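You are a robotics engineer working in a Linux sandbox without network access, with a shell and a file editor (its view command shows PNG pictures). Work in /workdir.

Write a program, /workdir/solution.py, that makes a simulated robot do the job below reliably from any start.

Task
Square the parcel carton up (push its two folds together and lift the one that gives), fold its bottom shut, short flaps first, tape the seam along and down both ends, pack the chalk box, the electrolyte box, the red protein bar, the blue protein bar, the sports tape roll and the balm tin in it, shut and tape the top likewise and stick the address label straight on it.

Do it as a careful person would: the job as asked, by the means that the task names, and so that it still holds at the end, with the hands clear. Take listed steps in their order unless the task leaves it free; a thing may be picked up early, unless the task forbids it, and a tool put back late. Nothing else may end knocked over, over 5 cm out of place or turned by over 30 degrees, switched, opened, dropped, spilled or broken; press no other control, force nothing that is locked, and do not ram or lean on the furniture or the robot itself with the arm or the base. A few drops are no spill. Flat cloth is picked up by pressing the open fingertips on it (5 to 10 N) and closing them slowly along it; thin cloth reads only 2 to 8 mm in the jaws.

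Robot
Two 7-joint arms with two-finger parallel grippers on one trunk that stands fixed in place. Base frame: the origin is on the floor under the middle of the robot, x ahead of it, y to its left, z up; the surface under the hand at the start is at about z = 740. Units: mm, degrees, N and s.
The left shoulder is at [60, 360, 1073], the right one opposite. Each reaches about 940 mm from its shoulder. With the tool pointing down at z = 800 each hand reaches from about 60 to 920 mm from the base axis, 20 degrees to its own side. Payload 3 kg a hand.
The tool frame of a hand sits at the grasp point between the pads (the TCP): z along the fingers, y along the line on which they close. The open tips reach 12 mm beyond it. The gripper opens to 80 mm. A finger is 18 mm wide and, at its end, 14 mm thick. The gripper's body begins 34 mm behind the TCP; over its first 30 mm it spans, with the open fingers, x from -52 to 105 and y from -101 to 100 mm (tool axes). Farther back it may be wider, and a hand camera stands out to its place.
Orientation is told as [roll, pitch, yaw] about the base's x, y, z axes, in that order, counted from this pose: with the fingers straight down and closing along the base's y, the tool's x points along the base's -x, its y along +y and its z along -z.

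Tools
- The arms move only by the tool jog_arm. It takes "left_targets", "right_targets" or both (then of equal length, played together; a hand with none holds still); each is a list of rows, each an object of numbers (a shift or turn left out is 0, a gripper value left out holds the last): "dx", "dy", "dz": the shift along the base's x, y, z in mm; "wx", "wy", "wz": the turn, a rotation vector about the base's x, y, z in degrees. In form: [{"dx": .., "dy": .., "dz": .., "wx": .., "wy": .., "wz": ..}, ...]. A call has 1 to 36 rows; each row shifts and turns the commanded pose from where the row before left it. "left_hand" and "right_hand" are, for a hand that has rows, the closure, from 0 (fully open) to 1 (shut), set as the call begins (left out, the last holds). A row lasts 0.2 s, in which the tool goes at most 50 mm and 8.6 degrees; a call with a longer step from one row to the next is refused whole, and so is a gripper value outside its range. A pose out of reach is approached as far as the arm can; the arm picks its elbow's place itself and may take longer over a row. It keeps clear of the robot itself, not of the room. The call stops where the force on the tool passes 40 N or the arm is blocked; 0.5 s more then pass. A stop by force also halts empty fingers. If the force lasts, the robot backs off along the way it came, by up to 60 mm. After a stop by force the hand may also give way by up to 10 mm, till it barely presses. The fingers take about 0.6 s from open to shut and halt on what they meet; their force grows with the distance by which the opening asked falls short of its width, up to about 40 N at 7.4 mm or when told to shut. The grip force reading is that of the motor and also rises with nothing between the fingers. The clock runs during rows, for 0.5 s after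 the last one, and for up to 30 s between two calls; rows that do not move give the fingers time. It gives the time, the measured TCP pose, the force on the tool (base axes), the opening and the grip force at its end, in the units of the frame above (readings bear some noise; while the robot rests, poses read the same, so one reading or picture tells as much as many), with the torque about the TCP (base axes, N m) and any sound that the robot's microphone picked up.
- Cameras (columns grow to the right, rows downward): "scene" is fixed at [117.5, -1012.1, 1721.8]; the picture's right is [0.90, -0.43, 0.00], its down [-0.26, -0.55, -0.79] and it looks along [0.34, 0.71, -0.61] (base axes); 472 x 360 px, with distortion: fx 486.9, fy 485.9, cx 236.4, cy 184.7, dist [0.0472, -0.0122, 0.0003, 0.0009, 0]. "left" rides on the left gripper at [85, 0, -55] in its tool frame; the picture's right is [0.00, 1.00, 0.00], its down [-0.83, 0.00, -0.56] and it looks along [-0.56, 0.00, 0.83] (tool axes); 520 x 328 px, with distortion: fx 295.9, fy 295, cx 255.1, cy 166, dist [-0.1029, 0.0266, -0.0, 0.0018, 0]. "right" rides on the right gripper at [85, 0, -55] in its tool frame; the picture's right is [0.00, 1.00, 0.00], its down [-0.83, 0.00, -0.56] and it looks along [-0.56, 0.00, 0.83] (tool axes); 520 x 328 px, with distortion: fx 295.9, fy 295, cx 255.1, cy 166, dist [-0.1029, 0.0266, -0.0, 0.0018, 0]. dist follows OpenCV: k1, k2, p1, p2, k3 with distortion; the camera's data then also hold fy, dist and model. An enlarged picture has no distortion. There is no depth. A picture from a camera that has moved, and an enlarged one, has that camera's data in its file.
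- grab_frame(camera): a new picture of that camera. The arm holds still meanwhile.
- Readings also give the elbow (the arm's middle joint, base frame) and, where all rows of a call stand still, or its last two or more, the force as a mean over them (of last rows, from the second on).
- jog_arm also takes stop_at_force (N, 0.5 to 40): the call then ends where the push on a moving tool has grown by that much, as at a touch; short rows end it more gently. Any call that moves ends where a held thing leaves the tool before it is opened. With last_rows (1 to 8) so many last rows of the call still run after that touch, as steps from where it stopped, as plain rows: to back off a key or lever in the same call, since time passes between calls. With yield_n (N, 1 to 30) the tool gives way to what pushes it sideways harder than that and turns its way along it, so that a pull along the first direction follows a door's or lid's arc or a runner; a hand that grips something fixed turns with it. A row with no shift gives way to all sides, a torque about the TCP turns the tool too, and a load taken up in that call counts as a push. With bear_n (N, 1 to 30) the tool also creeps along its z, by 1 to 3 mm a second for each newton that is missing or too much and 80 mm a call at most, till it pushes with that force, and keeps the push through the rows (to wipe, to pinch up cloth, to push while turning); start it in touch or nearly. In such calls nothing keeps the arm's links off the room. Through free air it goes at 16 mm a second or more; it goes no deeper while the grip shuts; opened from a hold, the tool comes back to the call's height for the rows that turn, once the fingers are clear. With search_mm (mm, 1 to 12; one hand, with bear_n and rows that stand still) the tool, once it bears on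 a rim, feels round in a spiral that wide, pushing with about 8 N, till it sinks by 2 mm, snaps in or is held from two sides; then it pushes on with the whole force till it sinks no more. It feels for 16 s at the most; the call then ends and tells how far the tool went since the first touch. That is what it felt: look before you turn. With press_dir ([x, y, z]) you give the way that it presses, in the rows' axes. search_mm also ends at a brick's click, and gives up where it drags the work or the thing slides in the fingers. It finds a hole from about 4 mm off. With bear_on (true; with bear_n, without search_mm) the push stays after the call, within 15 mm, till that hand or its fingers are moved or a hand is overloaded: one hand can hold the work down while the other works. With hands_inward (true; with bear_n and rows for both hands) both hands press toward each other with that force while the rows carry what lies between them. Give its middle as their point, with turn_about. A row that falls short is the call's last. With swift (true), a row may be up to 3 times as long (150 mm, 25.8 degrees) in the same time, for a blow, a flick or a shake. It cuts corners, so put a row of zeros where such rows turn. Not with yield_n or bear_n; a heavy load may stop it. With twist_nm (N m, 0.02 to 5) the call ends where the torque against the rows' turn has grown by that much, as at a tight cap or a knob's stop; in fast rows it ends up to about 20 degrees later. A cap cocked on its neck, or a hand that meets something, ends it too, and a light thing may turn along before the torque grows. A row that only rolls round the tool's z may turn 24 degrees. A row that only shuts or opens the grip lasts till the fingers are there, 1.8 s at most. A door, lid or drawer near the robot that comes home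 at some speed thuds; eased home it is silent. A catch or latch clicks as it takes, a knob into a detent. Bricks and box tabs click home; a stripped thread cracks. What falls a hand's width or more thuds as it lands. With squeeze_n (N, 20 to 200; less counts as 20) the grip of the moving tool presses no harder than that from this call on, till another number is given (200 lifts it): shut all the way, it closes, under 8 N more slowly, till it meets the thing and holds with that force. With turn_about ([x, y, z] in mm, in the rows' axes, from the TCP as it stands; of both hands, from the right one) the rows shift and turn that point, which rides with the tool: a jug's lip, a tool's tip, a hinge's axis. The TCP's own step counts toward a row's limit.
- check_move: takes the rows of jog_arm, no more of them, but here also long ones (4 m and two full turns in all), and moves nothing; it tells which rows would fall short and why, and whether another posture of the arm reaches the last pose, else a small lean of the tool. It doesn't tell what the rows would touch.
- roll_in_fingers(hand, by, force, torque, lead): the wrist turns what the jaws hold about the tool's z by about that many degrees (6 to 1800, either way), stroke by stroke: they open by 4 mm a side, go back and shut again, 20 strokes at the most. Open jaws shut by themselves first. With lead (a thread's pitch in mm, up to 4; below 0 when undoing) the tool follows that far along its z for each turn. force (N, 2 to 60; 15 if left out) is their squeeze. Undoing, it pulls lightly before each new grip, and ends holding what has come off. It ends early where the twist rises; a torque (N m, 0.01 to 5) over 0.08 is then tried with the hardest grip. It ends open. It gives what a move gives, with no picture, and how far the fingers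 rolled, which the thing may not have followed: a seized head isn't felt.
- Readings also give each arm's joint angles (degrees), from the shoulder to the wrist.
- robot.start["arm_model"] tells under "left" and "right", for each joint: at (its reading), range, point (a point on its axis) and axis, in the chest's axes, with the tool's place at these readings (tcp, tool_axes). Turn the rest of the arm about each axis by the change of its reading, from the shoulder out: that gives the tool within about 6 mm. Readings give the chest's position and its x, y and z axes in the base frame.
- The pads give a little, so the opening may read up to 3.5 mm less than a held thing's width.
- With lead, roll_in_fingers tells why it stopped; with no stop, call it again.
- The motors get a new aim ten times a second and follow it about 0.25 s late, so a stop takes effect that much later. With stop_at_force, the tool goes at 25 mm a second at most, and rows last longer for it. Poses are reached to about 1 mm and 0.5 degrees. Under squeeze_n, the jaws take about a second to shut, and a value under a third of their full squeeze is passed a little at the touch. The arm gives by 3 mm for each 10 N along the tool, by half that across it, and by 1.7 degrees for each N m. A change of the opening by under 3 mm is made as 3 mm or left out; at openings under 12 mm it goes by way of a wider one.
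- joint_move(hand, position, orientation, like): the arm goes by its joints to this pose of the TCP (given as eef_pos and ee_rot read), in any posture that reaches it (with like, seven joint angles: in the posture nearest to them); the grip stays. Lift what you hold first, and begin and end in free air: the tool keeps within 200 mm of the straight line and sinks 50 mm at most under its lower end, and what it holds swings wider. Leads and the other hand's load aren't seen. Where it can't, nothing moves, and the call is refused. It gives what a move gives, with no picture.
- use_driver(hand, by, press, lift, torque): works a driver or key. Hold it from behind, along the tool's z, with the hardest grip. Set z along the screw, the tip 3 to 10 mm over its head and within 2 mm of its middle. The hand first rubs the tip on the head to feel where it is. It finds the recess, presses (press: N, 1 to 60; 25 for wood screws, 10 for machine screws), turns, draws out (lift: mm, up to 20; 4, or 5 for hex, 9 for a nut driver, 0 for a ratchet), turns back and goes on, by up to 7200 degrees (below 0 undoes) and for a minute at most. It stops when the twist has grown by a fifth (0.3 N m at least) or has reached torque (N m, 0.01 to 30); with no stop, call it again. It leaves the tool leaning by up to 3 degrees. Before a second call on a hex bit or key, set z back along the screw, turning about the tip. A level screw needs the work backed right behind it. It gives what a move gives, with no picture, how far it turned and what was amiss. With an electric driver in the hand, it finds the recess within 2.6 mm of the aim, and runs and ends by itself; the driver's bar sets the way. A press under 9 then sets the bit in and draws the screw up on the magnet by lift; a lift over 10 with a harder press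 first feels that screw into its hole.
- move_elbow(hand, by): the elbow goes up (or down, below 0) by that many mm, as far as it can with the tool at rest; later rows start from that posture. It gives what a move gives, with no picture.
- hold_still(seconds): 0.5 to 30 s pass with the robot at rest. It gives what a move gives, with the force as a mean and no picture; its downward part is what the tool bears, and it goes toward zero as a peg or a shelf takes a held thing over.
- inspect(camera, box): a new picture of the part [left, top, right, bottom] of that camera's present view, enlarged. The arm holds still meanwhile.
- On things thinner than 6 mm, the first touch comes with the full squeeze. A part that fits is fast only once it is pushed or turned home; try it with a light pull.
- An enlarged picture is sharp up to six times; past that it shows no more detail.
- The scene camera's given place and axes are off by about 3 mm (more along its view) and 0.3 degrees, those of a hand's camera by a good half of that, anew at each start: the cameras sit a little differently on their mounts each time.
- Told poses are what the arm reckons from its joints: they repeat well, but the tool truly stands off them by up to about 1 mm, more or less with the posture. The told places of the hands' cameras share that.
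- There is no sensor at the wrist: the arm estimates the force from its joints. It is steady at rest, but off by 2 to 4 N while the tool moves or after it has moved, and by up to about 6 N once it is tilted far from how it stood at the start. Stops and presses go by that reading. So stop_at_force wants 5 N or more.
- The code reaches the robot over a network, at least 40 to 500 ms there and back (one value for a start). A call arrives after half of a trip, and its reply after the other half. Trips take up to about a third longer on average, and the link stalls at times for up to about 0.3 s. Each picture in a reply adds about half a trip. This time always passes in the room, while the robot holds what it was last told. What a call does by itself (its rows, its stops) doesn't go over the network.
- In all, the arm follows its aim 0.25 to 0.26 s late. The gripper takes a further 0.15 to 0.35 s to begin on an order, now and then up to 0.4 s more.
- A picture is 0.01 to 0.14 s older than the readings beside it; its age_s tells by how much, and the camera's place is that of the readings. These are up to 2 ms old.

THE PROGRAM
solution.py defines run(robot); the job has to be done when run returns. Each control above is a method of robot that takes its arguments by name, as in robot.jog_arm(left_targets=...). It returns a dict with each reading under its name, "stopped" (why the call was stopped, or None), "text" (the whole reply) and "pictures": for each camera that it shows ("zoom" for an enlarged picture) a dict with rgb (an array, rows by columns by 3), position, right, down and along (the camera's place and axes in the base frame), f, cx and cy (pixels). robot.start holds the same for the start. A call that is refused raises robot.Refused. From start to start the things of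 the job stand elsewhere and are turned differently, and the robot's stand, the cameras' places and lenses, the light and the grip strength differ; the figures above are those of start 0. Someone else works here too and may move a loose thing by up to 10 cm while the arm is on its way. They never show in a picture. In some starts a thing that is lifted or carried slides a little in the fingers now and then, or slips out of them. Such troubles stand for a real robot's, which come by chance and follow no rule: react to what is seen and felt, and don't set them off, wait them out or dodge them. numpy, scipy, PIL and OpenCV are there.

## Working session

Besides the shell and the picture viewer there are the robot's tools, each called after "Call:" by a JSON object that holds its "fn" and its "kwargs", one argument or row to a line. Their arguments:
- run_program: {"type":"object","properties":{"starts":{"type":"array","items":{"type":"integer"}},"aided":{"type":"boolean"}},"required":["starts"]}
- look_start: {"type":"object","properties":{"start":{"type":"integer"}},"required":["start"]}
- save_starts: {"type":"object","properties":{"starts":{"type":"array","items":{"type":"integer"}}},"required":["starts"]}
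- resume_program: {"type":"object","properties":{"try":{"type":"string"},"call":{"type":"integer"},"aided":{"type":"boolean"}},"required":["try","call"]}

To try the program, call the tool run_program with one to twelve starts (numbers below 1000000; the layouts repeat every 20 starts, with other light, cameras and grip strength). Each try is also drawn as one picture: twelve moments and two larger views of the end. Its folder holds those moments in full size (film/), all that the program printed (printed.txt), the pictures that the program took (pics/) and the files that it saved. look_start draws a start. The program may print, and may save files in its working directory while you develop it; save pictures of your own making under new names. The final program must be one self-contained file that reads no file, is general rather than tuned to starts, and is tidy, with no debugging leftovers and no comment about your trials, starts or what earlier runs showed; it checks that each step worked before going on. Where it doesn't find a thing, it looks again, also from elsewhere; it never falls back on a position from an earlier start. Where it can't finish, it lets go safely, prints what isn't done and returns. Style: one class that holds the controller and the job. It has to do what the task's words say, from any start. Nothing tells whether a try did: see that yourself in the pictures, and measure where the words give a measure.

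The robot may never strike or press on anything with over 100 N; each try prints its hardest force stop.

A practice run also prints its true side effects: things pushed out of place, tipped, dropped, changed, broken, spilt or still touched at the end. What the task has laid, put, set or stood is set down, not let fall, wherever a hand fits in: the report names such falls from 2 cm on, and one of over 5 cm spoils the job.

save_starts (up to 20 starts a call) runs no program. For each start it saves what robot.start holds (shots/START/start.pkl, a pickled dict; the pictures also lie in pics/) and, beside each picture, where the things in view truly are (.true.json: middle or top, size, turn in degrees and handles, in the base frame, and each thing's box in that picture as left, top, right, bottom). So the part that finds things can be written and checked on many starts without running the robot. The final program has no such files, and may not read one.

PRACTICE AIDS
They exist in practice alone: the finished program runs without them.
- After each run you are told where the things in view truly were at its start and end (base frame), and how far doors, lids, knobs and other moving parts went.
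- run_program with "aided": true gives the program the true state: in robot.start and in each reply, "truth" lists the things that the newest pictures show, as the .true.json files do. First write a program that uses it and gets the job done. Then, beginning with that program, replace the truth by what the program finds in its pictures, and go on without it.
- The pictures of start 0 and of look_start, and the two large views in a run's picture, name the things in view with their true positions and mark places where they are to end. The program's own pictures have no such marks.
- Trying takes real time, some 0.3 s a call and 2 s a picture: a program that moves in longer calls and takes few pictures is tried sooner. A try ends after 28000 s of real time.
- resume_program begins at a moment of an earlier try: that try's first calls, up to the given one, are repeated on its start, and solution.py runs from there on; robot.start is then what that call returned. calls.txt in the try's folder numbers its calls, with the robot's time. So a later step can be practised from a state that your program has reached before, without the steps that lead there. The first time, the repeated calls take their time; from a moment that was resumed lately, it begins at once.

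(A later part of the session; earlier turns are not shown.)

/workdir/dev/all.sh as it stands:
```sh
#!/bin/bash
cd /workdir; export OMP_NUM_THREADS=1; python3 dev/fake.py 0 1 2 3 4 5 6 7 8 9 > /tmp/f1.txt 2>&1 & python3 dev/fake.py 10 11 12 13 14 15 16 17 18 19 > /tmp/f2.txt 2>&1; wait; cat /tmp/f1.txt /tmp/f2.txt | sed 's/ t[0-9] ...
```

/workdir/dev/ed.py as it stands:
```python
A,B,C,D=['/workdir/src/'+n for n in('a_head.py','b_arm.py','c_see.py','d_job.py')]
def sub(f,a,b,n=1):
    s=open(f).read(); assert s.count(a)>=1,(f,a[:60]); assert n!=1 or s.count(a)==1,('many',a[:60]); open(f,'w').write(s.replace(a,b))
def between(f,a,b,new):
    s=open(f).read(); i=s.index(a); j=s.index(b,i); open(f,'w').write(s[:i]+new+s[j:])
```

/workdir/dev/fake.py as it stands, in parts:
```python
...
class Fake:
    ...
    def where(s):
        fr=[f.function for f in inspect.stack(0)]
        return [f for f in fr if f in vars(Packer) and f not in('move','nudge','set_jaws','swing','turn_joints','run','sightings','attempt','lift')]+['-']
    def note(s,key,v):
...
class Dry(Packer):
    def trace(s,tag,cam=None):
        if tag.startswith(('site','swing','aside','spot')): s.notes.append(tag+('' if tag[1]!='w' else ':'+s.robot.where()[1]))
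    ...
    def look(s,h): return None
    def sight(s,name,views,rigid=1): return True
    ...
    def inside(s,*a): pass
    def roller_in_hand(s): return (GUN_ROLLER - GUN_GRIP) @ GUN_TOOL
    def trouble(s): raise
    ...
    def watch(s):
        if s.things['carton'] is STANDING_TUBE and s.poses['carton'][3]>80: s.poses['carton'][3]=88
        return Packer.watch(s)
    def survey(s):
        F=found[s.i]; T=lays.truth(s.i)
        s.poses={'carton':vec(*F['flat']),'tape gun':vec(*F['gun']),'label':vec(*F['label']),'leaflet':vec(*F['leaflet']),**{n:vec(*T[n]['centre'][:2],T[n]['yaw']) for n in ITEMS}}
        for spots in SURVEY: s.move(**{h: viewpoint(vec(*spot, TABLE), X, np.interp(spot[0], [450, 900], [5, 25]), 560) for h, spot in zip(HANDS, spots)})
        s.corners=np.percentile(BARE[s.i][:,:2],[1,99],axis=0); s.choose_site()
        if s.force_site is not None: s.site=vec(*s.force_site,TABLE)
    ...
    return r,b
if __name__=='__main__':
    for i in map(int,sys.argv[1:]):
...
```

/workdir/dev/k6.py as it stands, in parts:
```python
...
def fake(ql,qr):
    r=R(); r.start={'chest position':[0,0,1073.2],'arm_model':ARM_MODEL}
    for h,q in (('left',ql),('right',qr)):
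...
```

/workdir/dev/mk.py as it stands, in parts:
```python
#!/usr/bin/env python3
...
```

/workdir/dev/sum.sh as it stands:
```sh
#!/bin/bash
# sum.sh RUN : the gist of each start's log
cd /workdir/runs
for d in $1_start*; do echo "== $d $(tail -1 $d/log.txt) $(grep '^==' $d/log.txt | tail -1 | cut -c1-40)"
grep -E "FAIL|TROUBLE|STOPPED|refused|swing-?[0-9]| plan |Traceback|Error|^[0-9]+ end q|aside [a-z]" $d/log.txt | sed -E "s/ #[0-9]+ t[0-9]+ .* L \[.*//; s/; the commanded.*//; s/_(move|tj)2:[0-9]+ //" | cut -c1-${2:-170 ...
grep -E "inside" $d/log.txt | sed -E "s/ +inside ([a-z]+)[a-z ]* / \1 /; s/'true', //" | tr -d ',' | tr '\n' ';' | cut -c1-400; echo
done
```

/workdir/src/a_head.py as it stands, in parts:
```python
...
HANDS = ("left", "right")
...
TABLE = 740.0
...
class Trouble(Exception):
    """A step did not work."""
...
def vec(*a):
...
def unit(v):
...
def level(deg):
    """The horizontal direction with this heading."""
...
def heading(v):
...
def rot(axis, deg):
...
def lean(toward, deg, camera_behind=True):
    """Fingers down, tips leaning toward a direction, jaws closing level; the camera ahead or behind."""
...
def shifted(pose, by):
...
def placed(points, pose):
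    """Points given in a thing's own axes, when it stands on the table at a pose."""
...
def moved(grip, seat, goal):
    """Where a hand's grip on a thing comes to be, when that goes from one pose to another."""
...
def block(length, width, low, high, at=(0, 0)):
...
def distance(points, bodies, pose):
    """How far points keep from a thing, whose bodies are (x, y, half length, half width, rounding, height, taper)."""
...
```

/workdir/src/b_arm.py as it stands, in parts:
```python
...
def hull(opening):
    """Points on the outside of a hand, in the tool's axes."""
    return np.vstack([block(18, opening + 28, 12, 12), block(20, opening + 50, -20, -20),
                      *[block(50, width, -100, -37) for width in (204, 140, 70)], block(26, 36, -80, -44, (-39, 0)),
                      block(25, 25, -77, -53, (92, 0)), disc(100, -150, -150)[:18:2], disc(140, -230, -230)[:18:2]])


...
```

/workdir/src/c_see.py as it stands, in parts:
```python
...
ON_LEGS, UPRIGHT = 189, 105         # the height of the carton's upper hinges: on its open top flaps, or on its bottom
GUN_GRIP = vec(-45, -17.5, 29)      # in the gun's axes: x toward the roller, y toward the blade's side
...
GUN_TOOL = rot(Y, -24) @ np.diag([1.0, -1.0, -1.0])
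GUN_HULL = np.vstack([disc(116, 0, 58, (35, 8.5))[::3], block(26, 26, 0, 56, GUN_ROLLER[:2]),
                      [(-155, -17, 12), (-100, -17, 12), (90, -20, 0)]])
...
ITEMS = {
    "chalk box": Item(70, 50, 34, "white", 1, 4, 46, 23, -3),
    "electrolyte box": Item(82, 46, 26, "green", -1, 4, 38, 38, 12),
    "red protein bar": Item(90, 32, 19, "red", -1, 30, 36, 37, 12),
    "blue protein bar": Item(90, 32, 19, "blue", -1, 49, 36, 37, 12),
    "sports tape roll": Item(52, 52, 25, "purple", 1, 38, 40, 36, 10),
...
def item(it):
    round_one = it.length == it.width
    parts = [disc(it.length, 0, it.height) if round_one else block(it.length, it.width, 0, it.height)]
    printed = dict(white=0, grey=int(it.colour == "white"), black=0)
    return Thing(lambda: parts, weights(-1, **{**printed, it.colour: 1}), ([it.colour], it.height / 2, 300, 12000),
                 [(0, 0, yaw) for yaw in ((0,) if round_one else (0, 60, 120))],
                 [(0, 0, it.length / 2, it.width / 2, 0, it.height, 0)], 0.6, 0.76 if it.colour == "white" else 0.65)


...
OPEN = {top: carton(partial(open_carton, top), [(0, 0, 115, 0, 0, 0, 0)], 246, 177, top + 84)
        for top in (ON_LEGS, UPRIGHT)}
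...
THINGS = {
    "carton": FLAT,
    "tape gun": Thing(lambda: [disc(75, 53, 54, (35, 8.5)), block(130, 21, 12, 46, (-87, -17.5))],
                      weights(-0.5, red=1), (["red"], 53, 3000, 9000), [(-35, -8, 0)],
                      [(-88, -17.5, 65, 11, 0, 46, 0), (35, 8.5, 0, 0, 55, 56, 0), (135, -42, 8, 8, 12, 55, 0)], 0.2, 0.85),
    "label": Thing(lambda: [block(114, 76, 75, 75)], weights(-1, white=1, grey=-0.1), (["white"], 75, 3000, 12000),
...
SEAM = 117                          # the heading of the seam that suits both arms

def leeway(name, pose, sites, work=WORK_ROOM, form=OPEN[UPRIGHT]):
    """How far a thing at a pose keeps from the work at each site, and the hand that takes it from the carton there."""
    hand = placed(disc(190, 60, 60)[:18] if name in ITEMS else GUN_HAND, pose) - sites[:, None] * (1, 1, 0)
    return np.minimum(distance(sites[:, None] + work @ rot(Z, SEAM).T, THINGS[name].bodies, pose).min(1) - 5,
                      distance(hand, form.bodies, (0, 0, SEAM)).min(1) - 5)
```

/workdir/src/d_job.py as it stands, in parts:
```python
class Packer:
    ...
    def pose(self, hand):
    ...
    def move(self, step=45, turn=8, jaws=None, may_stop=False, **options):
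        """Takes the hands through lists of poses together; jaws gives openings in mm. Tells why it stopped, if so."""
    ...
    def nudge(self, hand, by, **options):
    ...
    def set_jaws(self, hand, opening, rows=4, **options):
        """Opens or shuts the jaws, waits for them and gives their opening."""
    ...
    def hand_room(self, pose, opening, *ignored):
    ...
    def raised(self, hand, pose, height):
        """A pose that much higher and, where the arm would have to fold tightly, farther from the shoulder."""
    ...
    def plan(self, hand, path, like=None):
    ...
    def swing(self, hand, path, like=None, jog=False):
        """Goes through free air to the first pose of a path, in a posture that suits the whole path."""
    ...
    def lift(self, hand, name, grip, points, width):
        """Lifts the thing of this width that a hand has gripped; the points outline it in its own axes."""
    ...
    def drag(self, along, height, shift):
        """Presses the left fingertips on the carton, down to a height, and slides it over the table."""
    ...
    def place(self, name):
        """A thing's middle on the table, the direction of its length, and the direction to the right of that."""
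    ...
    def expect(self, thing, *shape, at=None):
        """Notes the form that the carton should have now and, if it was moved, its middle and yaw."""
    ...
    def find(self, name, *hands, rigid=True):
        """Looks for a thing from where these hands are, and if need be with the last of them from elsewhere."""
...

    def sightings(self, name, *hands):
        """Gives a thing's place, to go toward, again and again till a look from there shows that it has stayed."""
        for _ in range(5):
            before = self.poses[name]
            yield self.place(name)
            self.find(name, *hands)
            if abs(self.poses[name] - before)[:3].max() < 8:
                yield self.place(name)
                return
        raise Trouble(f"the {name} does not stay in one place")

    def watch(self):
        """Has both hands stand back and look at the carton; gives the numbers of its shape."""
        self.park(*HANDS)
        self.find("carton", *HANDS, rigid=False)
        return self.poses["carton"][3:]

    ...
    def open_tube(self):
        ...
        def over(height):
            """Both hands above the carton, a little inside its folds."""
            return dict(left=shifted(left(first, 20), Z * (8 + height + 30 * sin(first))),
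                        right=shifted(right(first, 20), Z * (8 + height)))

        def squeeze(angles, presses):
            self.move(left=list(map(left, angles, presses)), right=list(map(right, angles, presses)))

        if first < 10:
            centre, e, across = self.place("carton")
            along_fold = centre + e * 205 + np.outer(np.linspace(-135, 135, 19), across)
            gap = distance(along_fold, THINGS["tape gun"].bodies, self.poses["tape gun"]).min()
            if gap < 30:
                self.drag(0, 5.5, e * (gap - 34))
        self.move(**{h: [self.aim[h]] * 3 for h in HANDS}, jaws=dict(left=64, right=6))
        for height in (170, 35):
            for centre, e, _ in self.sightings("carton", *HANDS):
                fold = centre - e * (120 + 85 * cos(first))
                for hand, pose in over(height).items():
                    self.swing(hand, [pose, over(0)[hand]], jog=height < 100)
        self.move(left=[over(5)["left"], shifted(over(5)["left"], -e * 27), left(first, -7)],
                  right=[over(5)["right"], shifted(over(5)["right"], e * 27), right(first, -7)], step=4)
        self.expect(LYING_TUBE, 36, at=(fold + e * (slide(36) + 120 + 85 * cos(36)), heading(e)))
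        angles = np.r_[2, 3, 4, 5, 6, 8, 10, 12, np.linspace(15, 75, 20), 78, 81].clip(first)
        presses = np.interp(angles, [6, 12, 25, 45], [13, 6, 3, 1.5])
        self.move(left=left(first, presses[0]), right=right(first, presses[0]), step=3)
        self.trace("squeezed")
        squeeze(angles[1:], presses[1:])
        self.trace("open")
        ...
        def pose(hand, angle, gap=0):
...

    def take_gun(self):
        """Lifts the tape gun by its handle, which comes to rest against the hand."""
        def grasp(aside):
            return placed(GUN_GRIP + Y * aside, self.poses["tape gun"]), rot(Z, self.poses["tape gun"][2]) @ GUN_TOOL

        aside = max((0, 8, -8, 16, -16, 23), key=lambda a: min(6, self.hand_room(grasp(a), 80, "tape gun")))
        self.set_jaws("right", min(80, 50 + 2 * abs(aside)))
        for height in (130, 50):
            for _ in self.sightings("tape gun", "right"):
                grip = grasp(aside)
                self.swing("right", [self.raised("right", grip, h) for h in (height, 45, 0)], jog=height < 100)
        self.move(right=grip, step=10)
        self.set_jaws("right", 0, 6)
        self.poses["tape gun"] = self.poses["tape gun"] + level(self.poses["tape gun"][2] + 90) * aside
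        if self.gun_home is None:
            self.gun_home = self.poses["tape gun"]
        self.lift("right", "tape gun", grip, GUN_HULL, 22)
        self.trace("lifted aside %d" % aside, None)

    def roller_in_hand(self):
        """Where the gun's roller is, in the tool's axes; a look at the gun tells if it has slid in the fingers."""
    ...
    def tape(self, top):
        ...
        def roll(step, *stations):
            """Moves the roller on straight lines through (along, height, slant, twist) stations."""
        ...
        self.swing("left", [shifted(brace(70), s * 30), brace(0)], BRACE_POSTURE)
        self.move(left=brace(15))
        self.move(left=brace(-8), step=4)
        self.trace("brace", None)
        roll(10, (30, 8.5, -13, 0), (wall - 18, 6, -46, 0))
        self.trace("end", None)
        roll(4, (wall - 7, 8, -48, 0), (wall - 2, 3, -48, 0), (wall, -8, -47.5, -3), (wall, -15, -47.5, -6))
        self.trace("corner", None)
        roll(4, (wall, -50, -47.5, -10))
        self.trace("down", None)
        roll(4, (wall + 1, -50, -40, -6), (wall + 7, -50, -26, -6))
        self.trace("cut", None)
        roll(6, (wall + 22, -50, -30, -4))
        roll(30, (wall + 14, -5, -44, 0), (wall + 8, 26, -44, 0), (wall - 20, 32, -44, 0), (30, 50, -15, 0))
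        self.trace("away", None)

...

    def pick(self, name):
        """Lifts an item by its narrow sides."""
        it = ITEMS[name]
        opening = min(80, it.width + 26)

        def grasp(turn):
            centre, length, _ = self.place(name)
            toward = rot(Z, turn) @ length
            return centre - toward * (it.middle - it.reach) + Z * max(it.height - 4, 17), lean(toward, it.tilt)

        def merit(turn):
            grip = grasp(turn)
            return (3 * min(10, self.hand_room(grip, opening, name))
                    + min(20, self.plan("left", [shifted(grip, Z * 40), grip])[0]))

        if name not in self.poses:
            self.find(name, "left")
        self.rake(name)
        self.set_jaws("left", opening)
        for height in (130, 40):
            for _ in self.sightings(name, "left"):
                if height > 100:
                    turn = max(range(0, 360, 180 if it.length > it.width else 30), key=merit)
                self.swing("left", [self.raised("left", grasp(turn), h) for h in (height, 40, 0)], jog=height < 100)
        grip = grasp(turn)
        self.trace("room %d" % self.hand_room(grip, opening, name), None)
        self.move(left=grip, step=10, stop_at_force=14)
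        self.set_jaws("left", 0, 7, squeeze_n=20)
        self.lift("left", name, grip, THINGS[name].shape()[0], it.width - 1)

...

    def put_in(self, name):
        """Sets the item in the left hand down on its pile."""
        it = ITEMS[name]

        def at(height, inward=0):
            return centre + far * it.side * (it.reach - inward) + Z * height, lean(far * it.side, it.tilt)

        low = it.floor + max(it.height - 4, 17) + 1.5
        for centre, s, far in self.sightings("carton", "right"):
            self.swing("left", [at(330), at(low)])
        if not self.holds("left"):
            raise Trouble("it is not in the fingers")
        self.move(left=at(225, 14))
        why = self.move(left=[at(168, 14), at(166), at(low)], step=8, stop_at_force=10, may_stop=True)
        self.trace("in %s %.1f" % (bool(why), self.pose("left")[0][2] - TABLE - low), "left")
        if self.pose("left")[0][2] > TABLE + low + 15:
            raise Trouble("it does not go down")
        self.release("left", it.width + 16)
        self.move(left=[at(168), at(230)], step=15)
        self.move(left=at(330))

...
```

```bash
cd /workdir && python3 - <<'EOF'
exec(open('/workdir/dev/ed.py').read())
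# end wall: more twist
sub(D,'''        roll(4, (wall, -50, -47.5, -10))
''','''        roll(4, (wall, -50, -47.5, -18))
''')
sub(D,'roll(4, (wall + 1, -50, -40, -6), (wall + 7, -50, -26, -6))','roll(4, (wall + 1, -50, -40, -13), (wall + 7, -50, -26, -9))')
# hull: inner corners of the tips
sub(B,'return np.vstack([block(18, opening + 28, 12, 12), block(20, opening + 50, -20, -20),','return np.vstack([block(18, opening, 12, 12), block(18, opening + 28, 12, 12), block(20, opening + 50, -20, -20),')
sub(C,'''    printed = dict(white=0''','''    body = (0, 0, it.length / 2) if round_one else (it.length / 2, it.width / 2, 0)
    printed = dict(white=0''')
sub(C,'[(0, 0, it.length / 2, it.width / 2, 0, it.height, 0)], 0.6,','[(0, 0, *body, it.height, 0)], 0.6,')
sub(C,'''def leeway(''','''def grips(name, pose):
    """The ways to take an item at a pose by its narrow sides."""
    it = ITEMS[name]
    ways = [level(pose[2] + turn) for turn in range(0, 360, 180 if it.length > it.width else 30)]
    middle = vec(*pose[:2], TABLE + max(it.height - 4, 17))
    return [(middle - toward * (it.middle - it.reach), lean(toward, it.tilt)) for toward in ways]


def leeway(''')
between(D,'    def sightings(self','    def watch(self','''    def is_at(self, name, pose):
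        return abs(self.poses[name] - pose)[:3].max() < 8

    def sightings(self, name, *hands):
        """Gives a thing's place, to go toward, again and again till a look from there shows that it has stayed."""
        for _ in range(5):
            before = self.poses[name]
            yield self.place(name)
            self.find(name, *hands)
            if self.is_at(name, before):
                yield self.place(name)
                return
        raise Trouble(f"the {name} does not stay in one place")

    def approach(self, hand, name, grasp):
        """Brings a hand close over a thing and gives the grip that grasp() picks; begins anew if the thing moves."""
        for trust in (False, True, True):
            for _ in self.sightings(name, hand):
                seat, grip = self.poses[name], grasp()
                self.swing(hand, [self.raised(hand, grip, h) for h in (130, 45, 0)])
            self.move(**{hand: shifted(grip, Z * 45)}, stop_at_force=14)
            if (self.sight(name, [self.look(hand)]) or trust) and self.is_at(name, seat):
                return moved(grip, seat, self.poses[name])
            self.move(**{hand: self.raised(hand, grip, 130)})
        raise Trouble(f"the {name} does not stay in one place")

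''')
between(D,'    def take_gun(self','    def roller_in_hand','''    def take_gun(self):
        """Lifts the tape gun by its handle, which comes to rest against the hand."""
        def grip_at(aside):
            return placed(GUN_GRIP + Y * aside, self.poses["tape gun"]), rot(Z, self.poses["tape gun"][2]) @ GUN_TOOL

        def grasp():
            aside = max((0, 8, -8, 16, -16, 23), key=lambda a: min(6, self.hand_room(grip_at(a), 80, "tape gun")))
            self.set_jaws("right", min(80, 50 + 2 * abs(aside)), 2)
            return grip_at(aside)

        grip = self.approach("right", "tape gun", grasp)
        self.move(right=grip, step=10, stop_at_force=14)
        self.set_jaws("right", 0, 6, squeeze_n=200)
        self.poses["tape gun"] = self.poses["tape gun"] + (grip[0] - grip_at(0)[0]) * (1, 1, 0)
        if self.gun_home is None:
            self.gun_home = self.poses["tape gun"]
        self.lift("right", "tape gun", grip, GUN_HULL, 22)
        self.trace("lifted", None)

''')
between(D,'    def pick(self','    def put_in(self','''    def access(self, name, pose):
        """The room that the left hand has at an item, among the other things and beside the arm's own base."""
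        return min(max(self.hand_room(grip, ITEMS[name].width + 26, name) for grip in grips(name, pose)),
                   np.linalg.norm((pose - self.arms["left"].points[0])[:2]) - 330)

    def pick(self, name):
        """Lifts an item by its narrow sides."""
        def merit(grip):
            return (3 * min(10, self.hand_room(grip, width + 26, name))
                    + min(20, self.plan("left", [shifted(grip, Z * 45), grip])[0]))

        width = ITEMS[name].width
        if name not in self.poses:
            self.find(name, "left")
        for _ in range(2):
            if self.access(name, self.poses[name]) < 0:
                self.rake(name)
        self.set_jaws("left", width + 26)
        grip = self.approach("left", name, lambda: max(grips(name, self.poses[name]), key=merit))
        self.trace("room %d" % self.hand_room(grip, width + 26, name), None)
        self.move(left=grip, step=10, stop_at_force=14)
        self.set_jaws("left", 0, 7, squeeze_n=20)
        self.lift("left", name, grip, THINGS[name].shape()[0], width - 1)

    def rake(self, name):
        """Draws an item over the table with the fingertips, to where the hand has room to take it."""
        def stroke(shift):
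            behind = ((outline - centre) @ unit(shift)).min() - 14
            start = centre + unit(shift) * behind + Z * 26, lean(-unit(shift), 30, False)
            return [self.raised("left", start, 130), shifted(start, Z * 45), start, shifted(start, shift)]

        def merit(shift):
            goal = (centre + shift)[:2]
            access = min(self.access(name, vec(*goal, yaw)) for yaw in (self.poses[name][2], heading(shift) + 90))
            room = min(self.room(outline + np.linspace(0.3, 1, 5)[:, None, None] * shift, name).min(),
                       *[self.hand_room(pose, 14, name) for pose in stroke(shift)[2:]],
                       (goal - self.corners[0]).min() - 45, (self.corners[1] - goal).min() - 45)
            return min(access, 20) + 2 * min(room, 8) - 0.03 * np.linalg.norm(shift)

        self.set_jaws("left", 14)
        for centre, _, _ in self.sightings(name, "left"):
            outline = placed(THINGS[name].shape()[0], self.poses[name])
            shifts = sorted((level(a) * d for a in range(0, 360, 15) for d in range(40, 181, 20)), key=merit)
            shift = max(shifts[-8:], key=lambda by: merit(by) + 2 * min(10, self.plan("left", stroke(by))[0]))
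            self.swing("left", stroke(shift))
        self.trace("rake %s merit %d" % (shift.round(), merit(shift)), None)
        self.move(left=stroke(shift)[1])
        self.move(left=stroke(shift)[2], step=8, stop_at_force=12)
        self.move(left=stroke(shift)[3], step=8, stop_at_force=12, may_stop=True)
        self.nudge("left", Z * 60 - unit(shift) * 8, step=20)
        self.move(left=self.raised("left", self.aim["left"], 130))
        self.poses[name] = self.poses[name] + shift
        self.find(name, "left")

''')
# flat carton: room for the hands
between(D,'        if first < 10:\n','        self.move(**{h: [self.aim[h]] * 3 for h in HANDS}, jaws=dict(left=64','''        def wanted_shift():
            """How far the flat carton is to go, off the gun and the robot's trunk, to leave room for the hands."""
            centre, e, across = self.place("carton")
            out = across * np.sign(across[0]) * max(0, 440 - centre[0])
            right_fold = centre + out + e * 205 + np.outer(np.linspace(-135, 135, 19), across)
            gap = distance(right_fold, THINGS["tape gun"].bodies, self.poses["tape gun"]).min()
            return (out + e * min(0, gap - 36)) * (first < 10)

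        if np.linalg.norm(wanted_shift()) > 8:
            self.drag(0, 5.5, wanted_shift())
''')
sub(D,'''        self.move(left=[over(5)["left"], shifted''','''        if np.linalg.norm(wanted_shift()) > 18:
            raise Trouble("the hands have no room at it")
        self.move(left=[over(5)["left"], shifted''')
EOF
sed -i 's/tag.startswith((.site.,.swing.,.aside.,.spot.))/tag.startswith(("site","swing","aside","spot","rake"))/' dev/fake.py; sed -i "s/'lift')\]/'lift','approach','grasp')]/" dev/fake.py; time dev/all.sh
```

```text
0 site [530. -20.] room 87 reach 0 spot 23 30 aside tape gun [ 480. -380. -77.] tape.r.JOINT=8
1 site [515. -60.] room 91 reach 40 open_tube.l.chalk=-11 tape.r.JOINT=4
2 site [580. -10.] room 96 reach 0 pick.l.JOINT=7
3 site [520. -40.] room 48 reach 22 spot 26 30 aside red protein bar [ 660. 400. -101.] tape.r.JOINT=6
4 site [520. -20.] room 24 reach 2 spot 10 30 aside tape gun [ 600. -320. -28.] tape.r.JOINT=8 tape.r.ARMS=1
5 site [580. -25.] room 99 reach 0 
6 site [480. -35.] room 14 reach 3 spot 15 30 aside tape gun [ 700. -340. 2.] rake [104. -60. 0.] merit 32 put_back.r.JOINT=7 open_tube.l.blue=-5 fold_short.l.JOINT=9 tape.r.JOINT=7 tape.r.ARMS=-0 rake.l.JOINT=3 rake.l.red=-8
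7 site [485. -35.] room 17 reach 4 spot 23 30 aside tape gun [ 700. -500. -1.] rake [116. -31. 0.] merit 32 tape.r.JOINT=7 tape.r.ARMS=0 rake.l.JOINT=6 rake.l.red=-8 take_label.r.JOINT=8
Traceback (most recent call last): File "/workdir/dev/fake.py", line 87, in <module>
 File "/workdir/dev/fake.py", line 83, in dry if steps is None or k<steps: step()
 ~~~~^^ File "/workdir/src/d_job.py", line 413, in open_up
 File "/workdir/src/d_job.py", line 471, in open_tube raise Trouble("the hands have no room at it")
Trouble: the hands have no room at it 10 site [530. -40.] room 110 reach 0
 open_tube.l.blue=-5 tape.r.JOINT=8 11 site [505. -35.] room 98 reach 11 rake [-39. 10. 0.] merit 5
 stand_up.l.ARMS=-2 tape.r.JOINT=7 rake.l.blue=-8 12 site [580. -20.] room 90 reach 0
 open_tube.l.red=-11 open_tube.l.blue=-15 pick.l.JOINT=7 13 site [480. -35.] room 14 reach 3 spot 9 30 aside tape gun [ 740. -340. 2.] spot 32 30 aside electrolyte box [600. 260. 123.] rake [100. 0. 0.] merit 33
 fold_short.l.JOINT=9 tape.r.JOINT=7 tape.r.ARMS=-0 rake.l.balm=-11 14 site [520. -20.] room 20 reach 2 spot 4 30 aside tape gun [ 380. -240. -66.]
 tape.r.JOINT=8 tape.r.ARMS=1 15 site [530. -20.] room 129 reach 0
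 tape.r.JOINT=8 16 site [520. -20.] room 24 reach 2 spot 10 30 aside tape gun [ 600. -320. -28.] rake [ 39. -10. 0.] merit 34 rake [60. 0. 0.] merit 34
 tape.r.JOINT=8 tape.r.ARMS=1 rake.l.chalk=-20 rake.l.red=-8 pick.l.JOINT=5 17 site [530. -20.] room 26 reach 0 spot 9 30 aside tape gun [ 600. -340. 6.]
 tape.r.JOINT=8 18 site [530. -20.] room 81 reach 0 spot 35 30 aside tape gun [ 620. -360. 7.]
 tape.r.JOINT=8 19 site [490. -30.] room 21 reach 1 rake [80. 0. 0.] merit 33
 tape.r.JOINT=7 tape.r.ARMS=-2 rake.l.sports=-14 
real	3m16.100s
user	5m22.538s
sys	0m3.897s
```

```bash
cd /workdir && python3 - <<'EOF'
exec(open('/workdir/dev/ed.py').read())
between(D,'        def wanted_shift():','        if np.linalg.norm(wanted_shift()) > 8:','''        def wanted_shift():
            """How far the flat carton is to go, off the robot's trunk and the gun, to leave room for the hands."""
            centre, e, across = self.place("carton")
            shifts = across * np.sign(across[0]) * max(0, 440 - centre[0]) - np.outer(range(0, 100, 3), e)
            right_fold = centre + e * 205 + np.outer(np.linspace(-135, 135, 19), across)
            gaps = distance(right_fold + shifts[:, None], THINGS["tape gun"].bodies, self.poses["tape gun"]).min(1)
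            return shifts[np.argmax(gaps.clip(None, 35))] * (first < 10)

''')
EOF
cat > /tmp/t.py <<'EOF'
exec(open('/workdir/dev/fake.py').read().split("if __name__")[0])
for i in range(20):
    r=Fake(i); b=Dry(r); r.b=b; b.i=i; b.notes=[]; b.force_site=None; b.move=lambda **k:None; b.survey()
    centre, e, across = b.place("carton"); shifts = across * np.sign(across[0]) * max(0, 440 - centre[0]) - np.outer(range(0, 100, 3), e)
    right_fold = centre + e * 205 + np.outer(np.linspace(-135, 135, 19), across)
    gaps = distance(right_fold + shifts[:, None], THINGS["tape gun"].bodies, b.poses["tape gun"]).min(1)
    o=f'{i} x{centre[0]:.0f} gap{gaps[0]:.0f} {shifts[np.argmax(gaps.clip(None, 35))][:2].round()}'
    b.expect(OPEN[UPRIGHT],0,0,0,0,at=(b.site,SEAM))
    for n in ITEMS:
        a=b.access(n,b.poses[n])
        if a<12: o+=f' {n.split()[0]}={a:.0f}'+str({m.split()[0]:int(max(distance(g[0]+hull(ITEMS[n].width+26)@g[1].T,b.things[m].bodies,b.poses[m]).min() for g in grips(n,b.poses[n]))) for m in b.poses if m!=n and max(distance(g[0]+hull(ITEMS[n].width+26)@g[1].T,b.things[m].bodies,b.poses[m]).min() for g in grips(n,b.poses[n]))<12}).replace("'","")
        del b.poses[n]
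    print(o)
EOF
python3 /tmp/t.py
```

```text
0 x537 gap13 [-7. 23.]
1 x547 gap19 [-0. 18.] chalk=6{carton: 5}
2 x637 gap14 [-0. 24.]
3 x615 gap2 [-5. 33.] red=-46{carton: -45}
4 x485 gap13 [ 0. 24.]
5 x613 gap12 [ 2. 24.]
6 x435 gap14 [ 5. 21.] red=-86{}
7 x461 gap7 [-2. 30.] chalk=4{leaflet: 3} electrolyte=2{} red=-77{}
8 x620 gap12 [38. 75.] blue=4{leaflet: 4}
9 x436 gap15 [ 4. 21.] chalk=-4{leaflet: -3} red=-82{}
10 x587 gap14 [-0. 21.]
11 x515 gap34 [-1.  3.] blue=-8{leaflet: -7}
12 x602 gap-5 [-7. 41.]
13 x399 gap8 [38. 31.] chalk=5{red: 5} electrolyte=-42{carton: -41} balm=-73{}
14 x514 gap7 [-8. 29.] chalk=0{}
15 x597 gap5 [-18.  28.]
16 x491 gap14 [-0. 21.] chalk=-15{} red=-35{}
17 x532 gap10 [ 2. 27.]
18 x543 gap36 [0. 0.] red=0{leaflet: 0}
19 x550 gap86 [0. 0.] chalk=3{leaflet: 3} sports=-52{}
```

```bash
cd /workdir && python3 - <<'EOF'
exec(open('/workdir/dev/ed.py').read())
sub(D,'return shifts[np.argmax(gaps.clip(None, 35))] * (first < 10)','return shifts[np.argmax(gaps.clip(None, 35) - np.arange(len(gaps)))] * (first < 10)')
sub(D,'''            self.swing("left", stroke(shift))
''','''            if merit(shift) < self.access(name, self.poses[name]) + 20:
                return
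            self.swing("left", stroke(shift))
''')
sub(D,'''        """Draws an item over the table with the fingertips, to where the hand has room to take it."""''','''        """Draws an item over the table with the fingertips, if the hand then has more room to take it."""''')
EOF
export OMP_NUM_THREADS=1; python3 dev/fake.py 8 9 > /tmp/a.txt 2>&1 & python3 dev/fake.py 11 > /tmp/b.txt 2>&1; wait; cat /tmp/a.txt /tmp/b.txt; python3 dev/mk.py set='MAXT=3'
```

```text
8 site [580. -20.] room 88 reach 0 t1044 calls 457 cpu15 
    
9 site [480. -35.] room 14 reach 3 spot 15 30 aside tape gun [ 720. -280.    2.] rake [-60.   0.   0.] merit 24 rake [  90. -156.    0.] merit 19 t1147 calls 516 cpu24 
     put_back.r.JOINT=8 fold_short.l.JOINT=9 tape.r.JOINT=7 tape.r.ARMS=-0 rake.l.JOINT=4 rake.l.chalk=-23 rake.l.red=-8
11 site [505. -35.] room 98 reach 11 t1067 calls 478 cpu20 
     stand_up.l.ARMS=-2 tape.r.JOINT=7 pick.l.leaflet=-8
```

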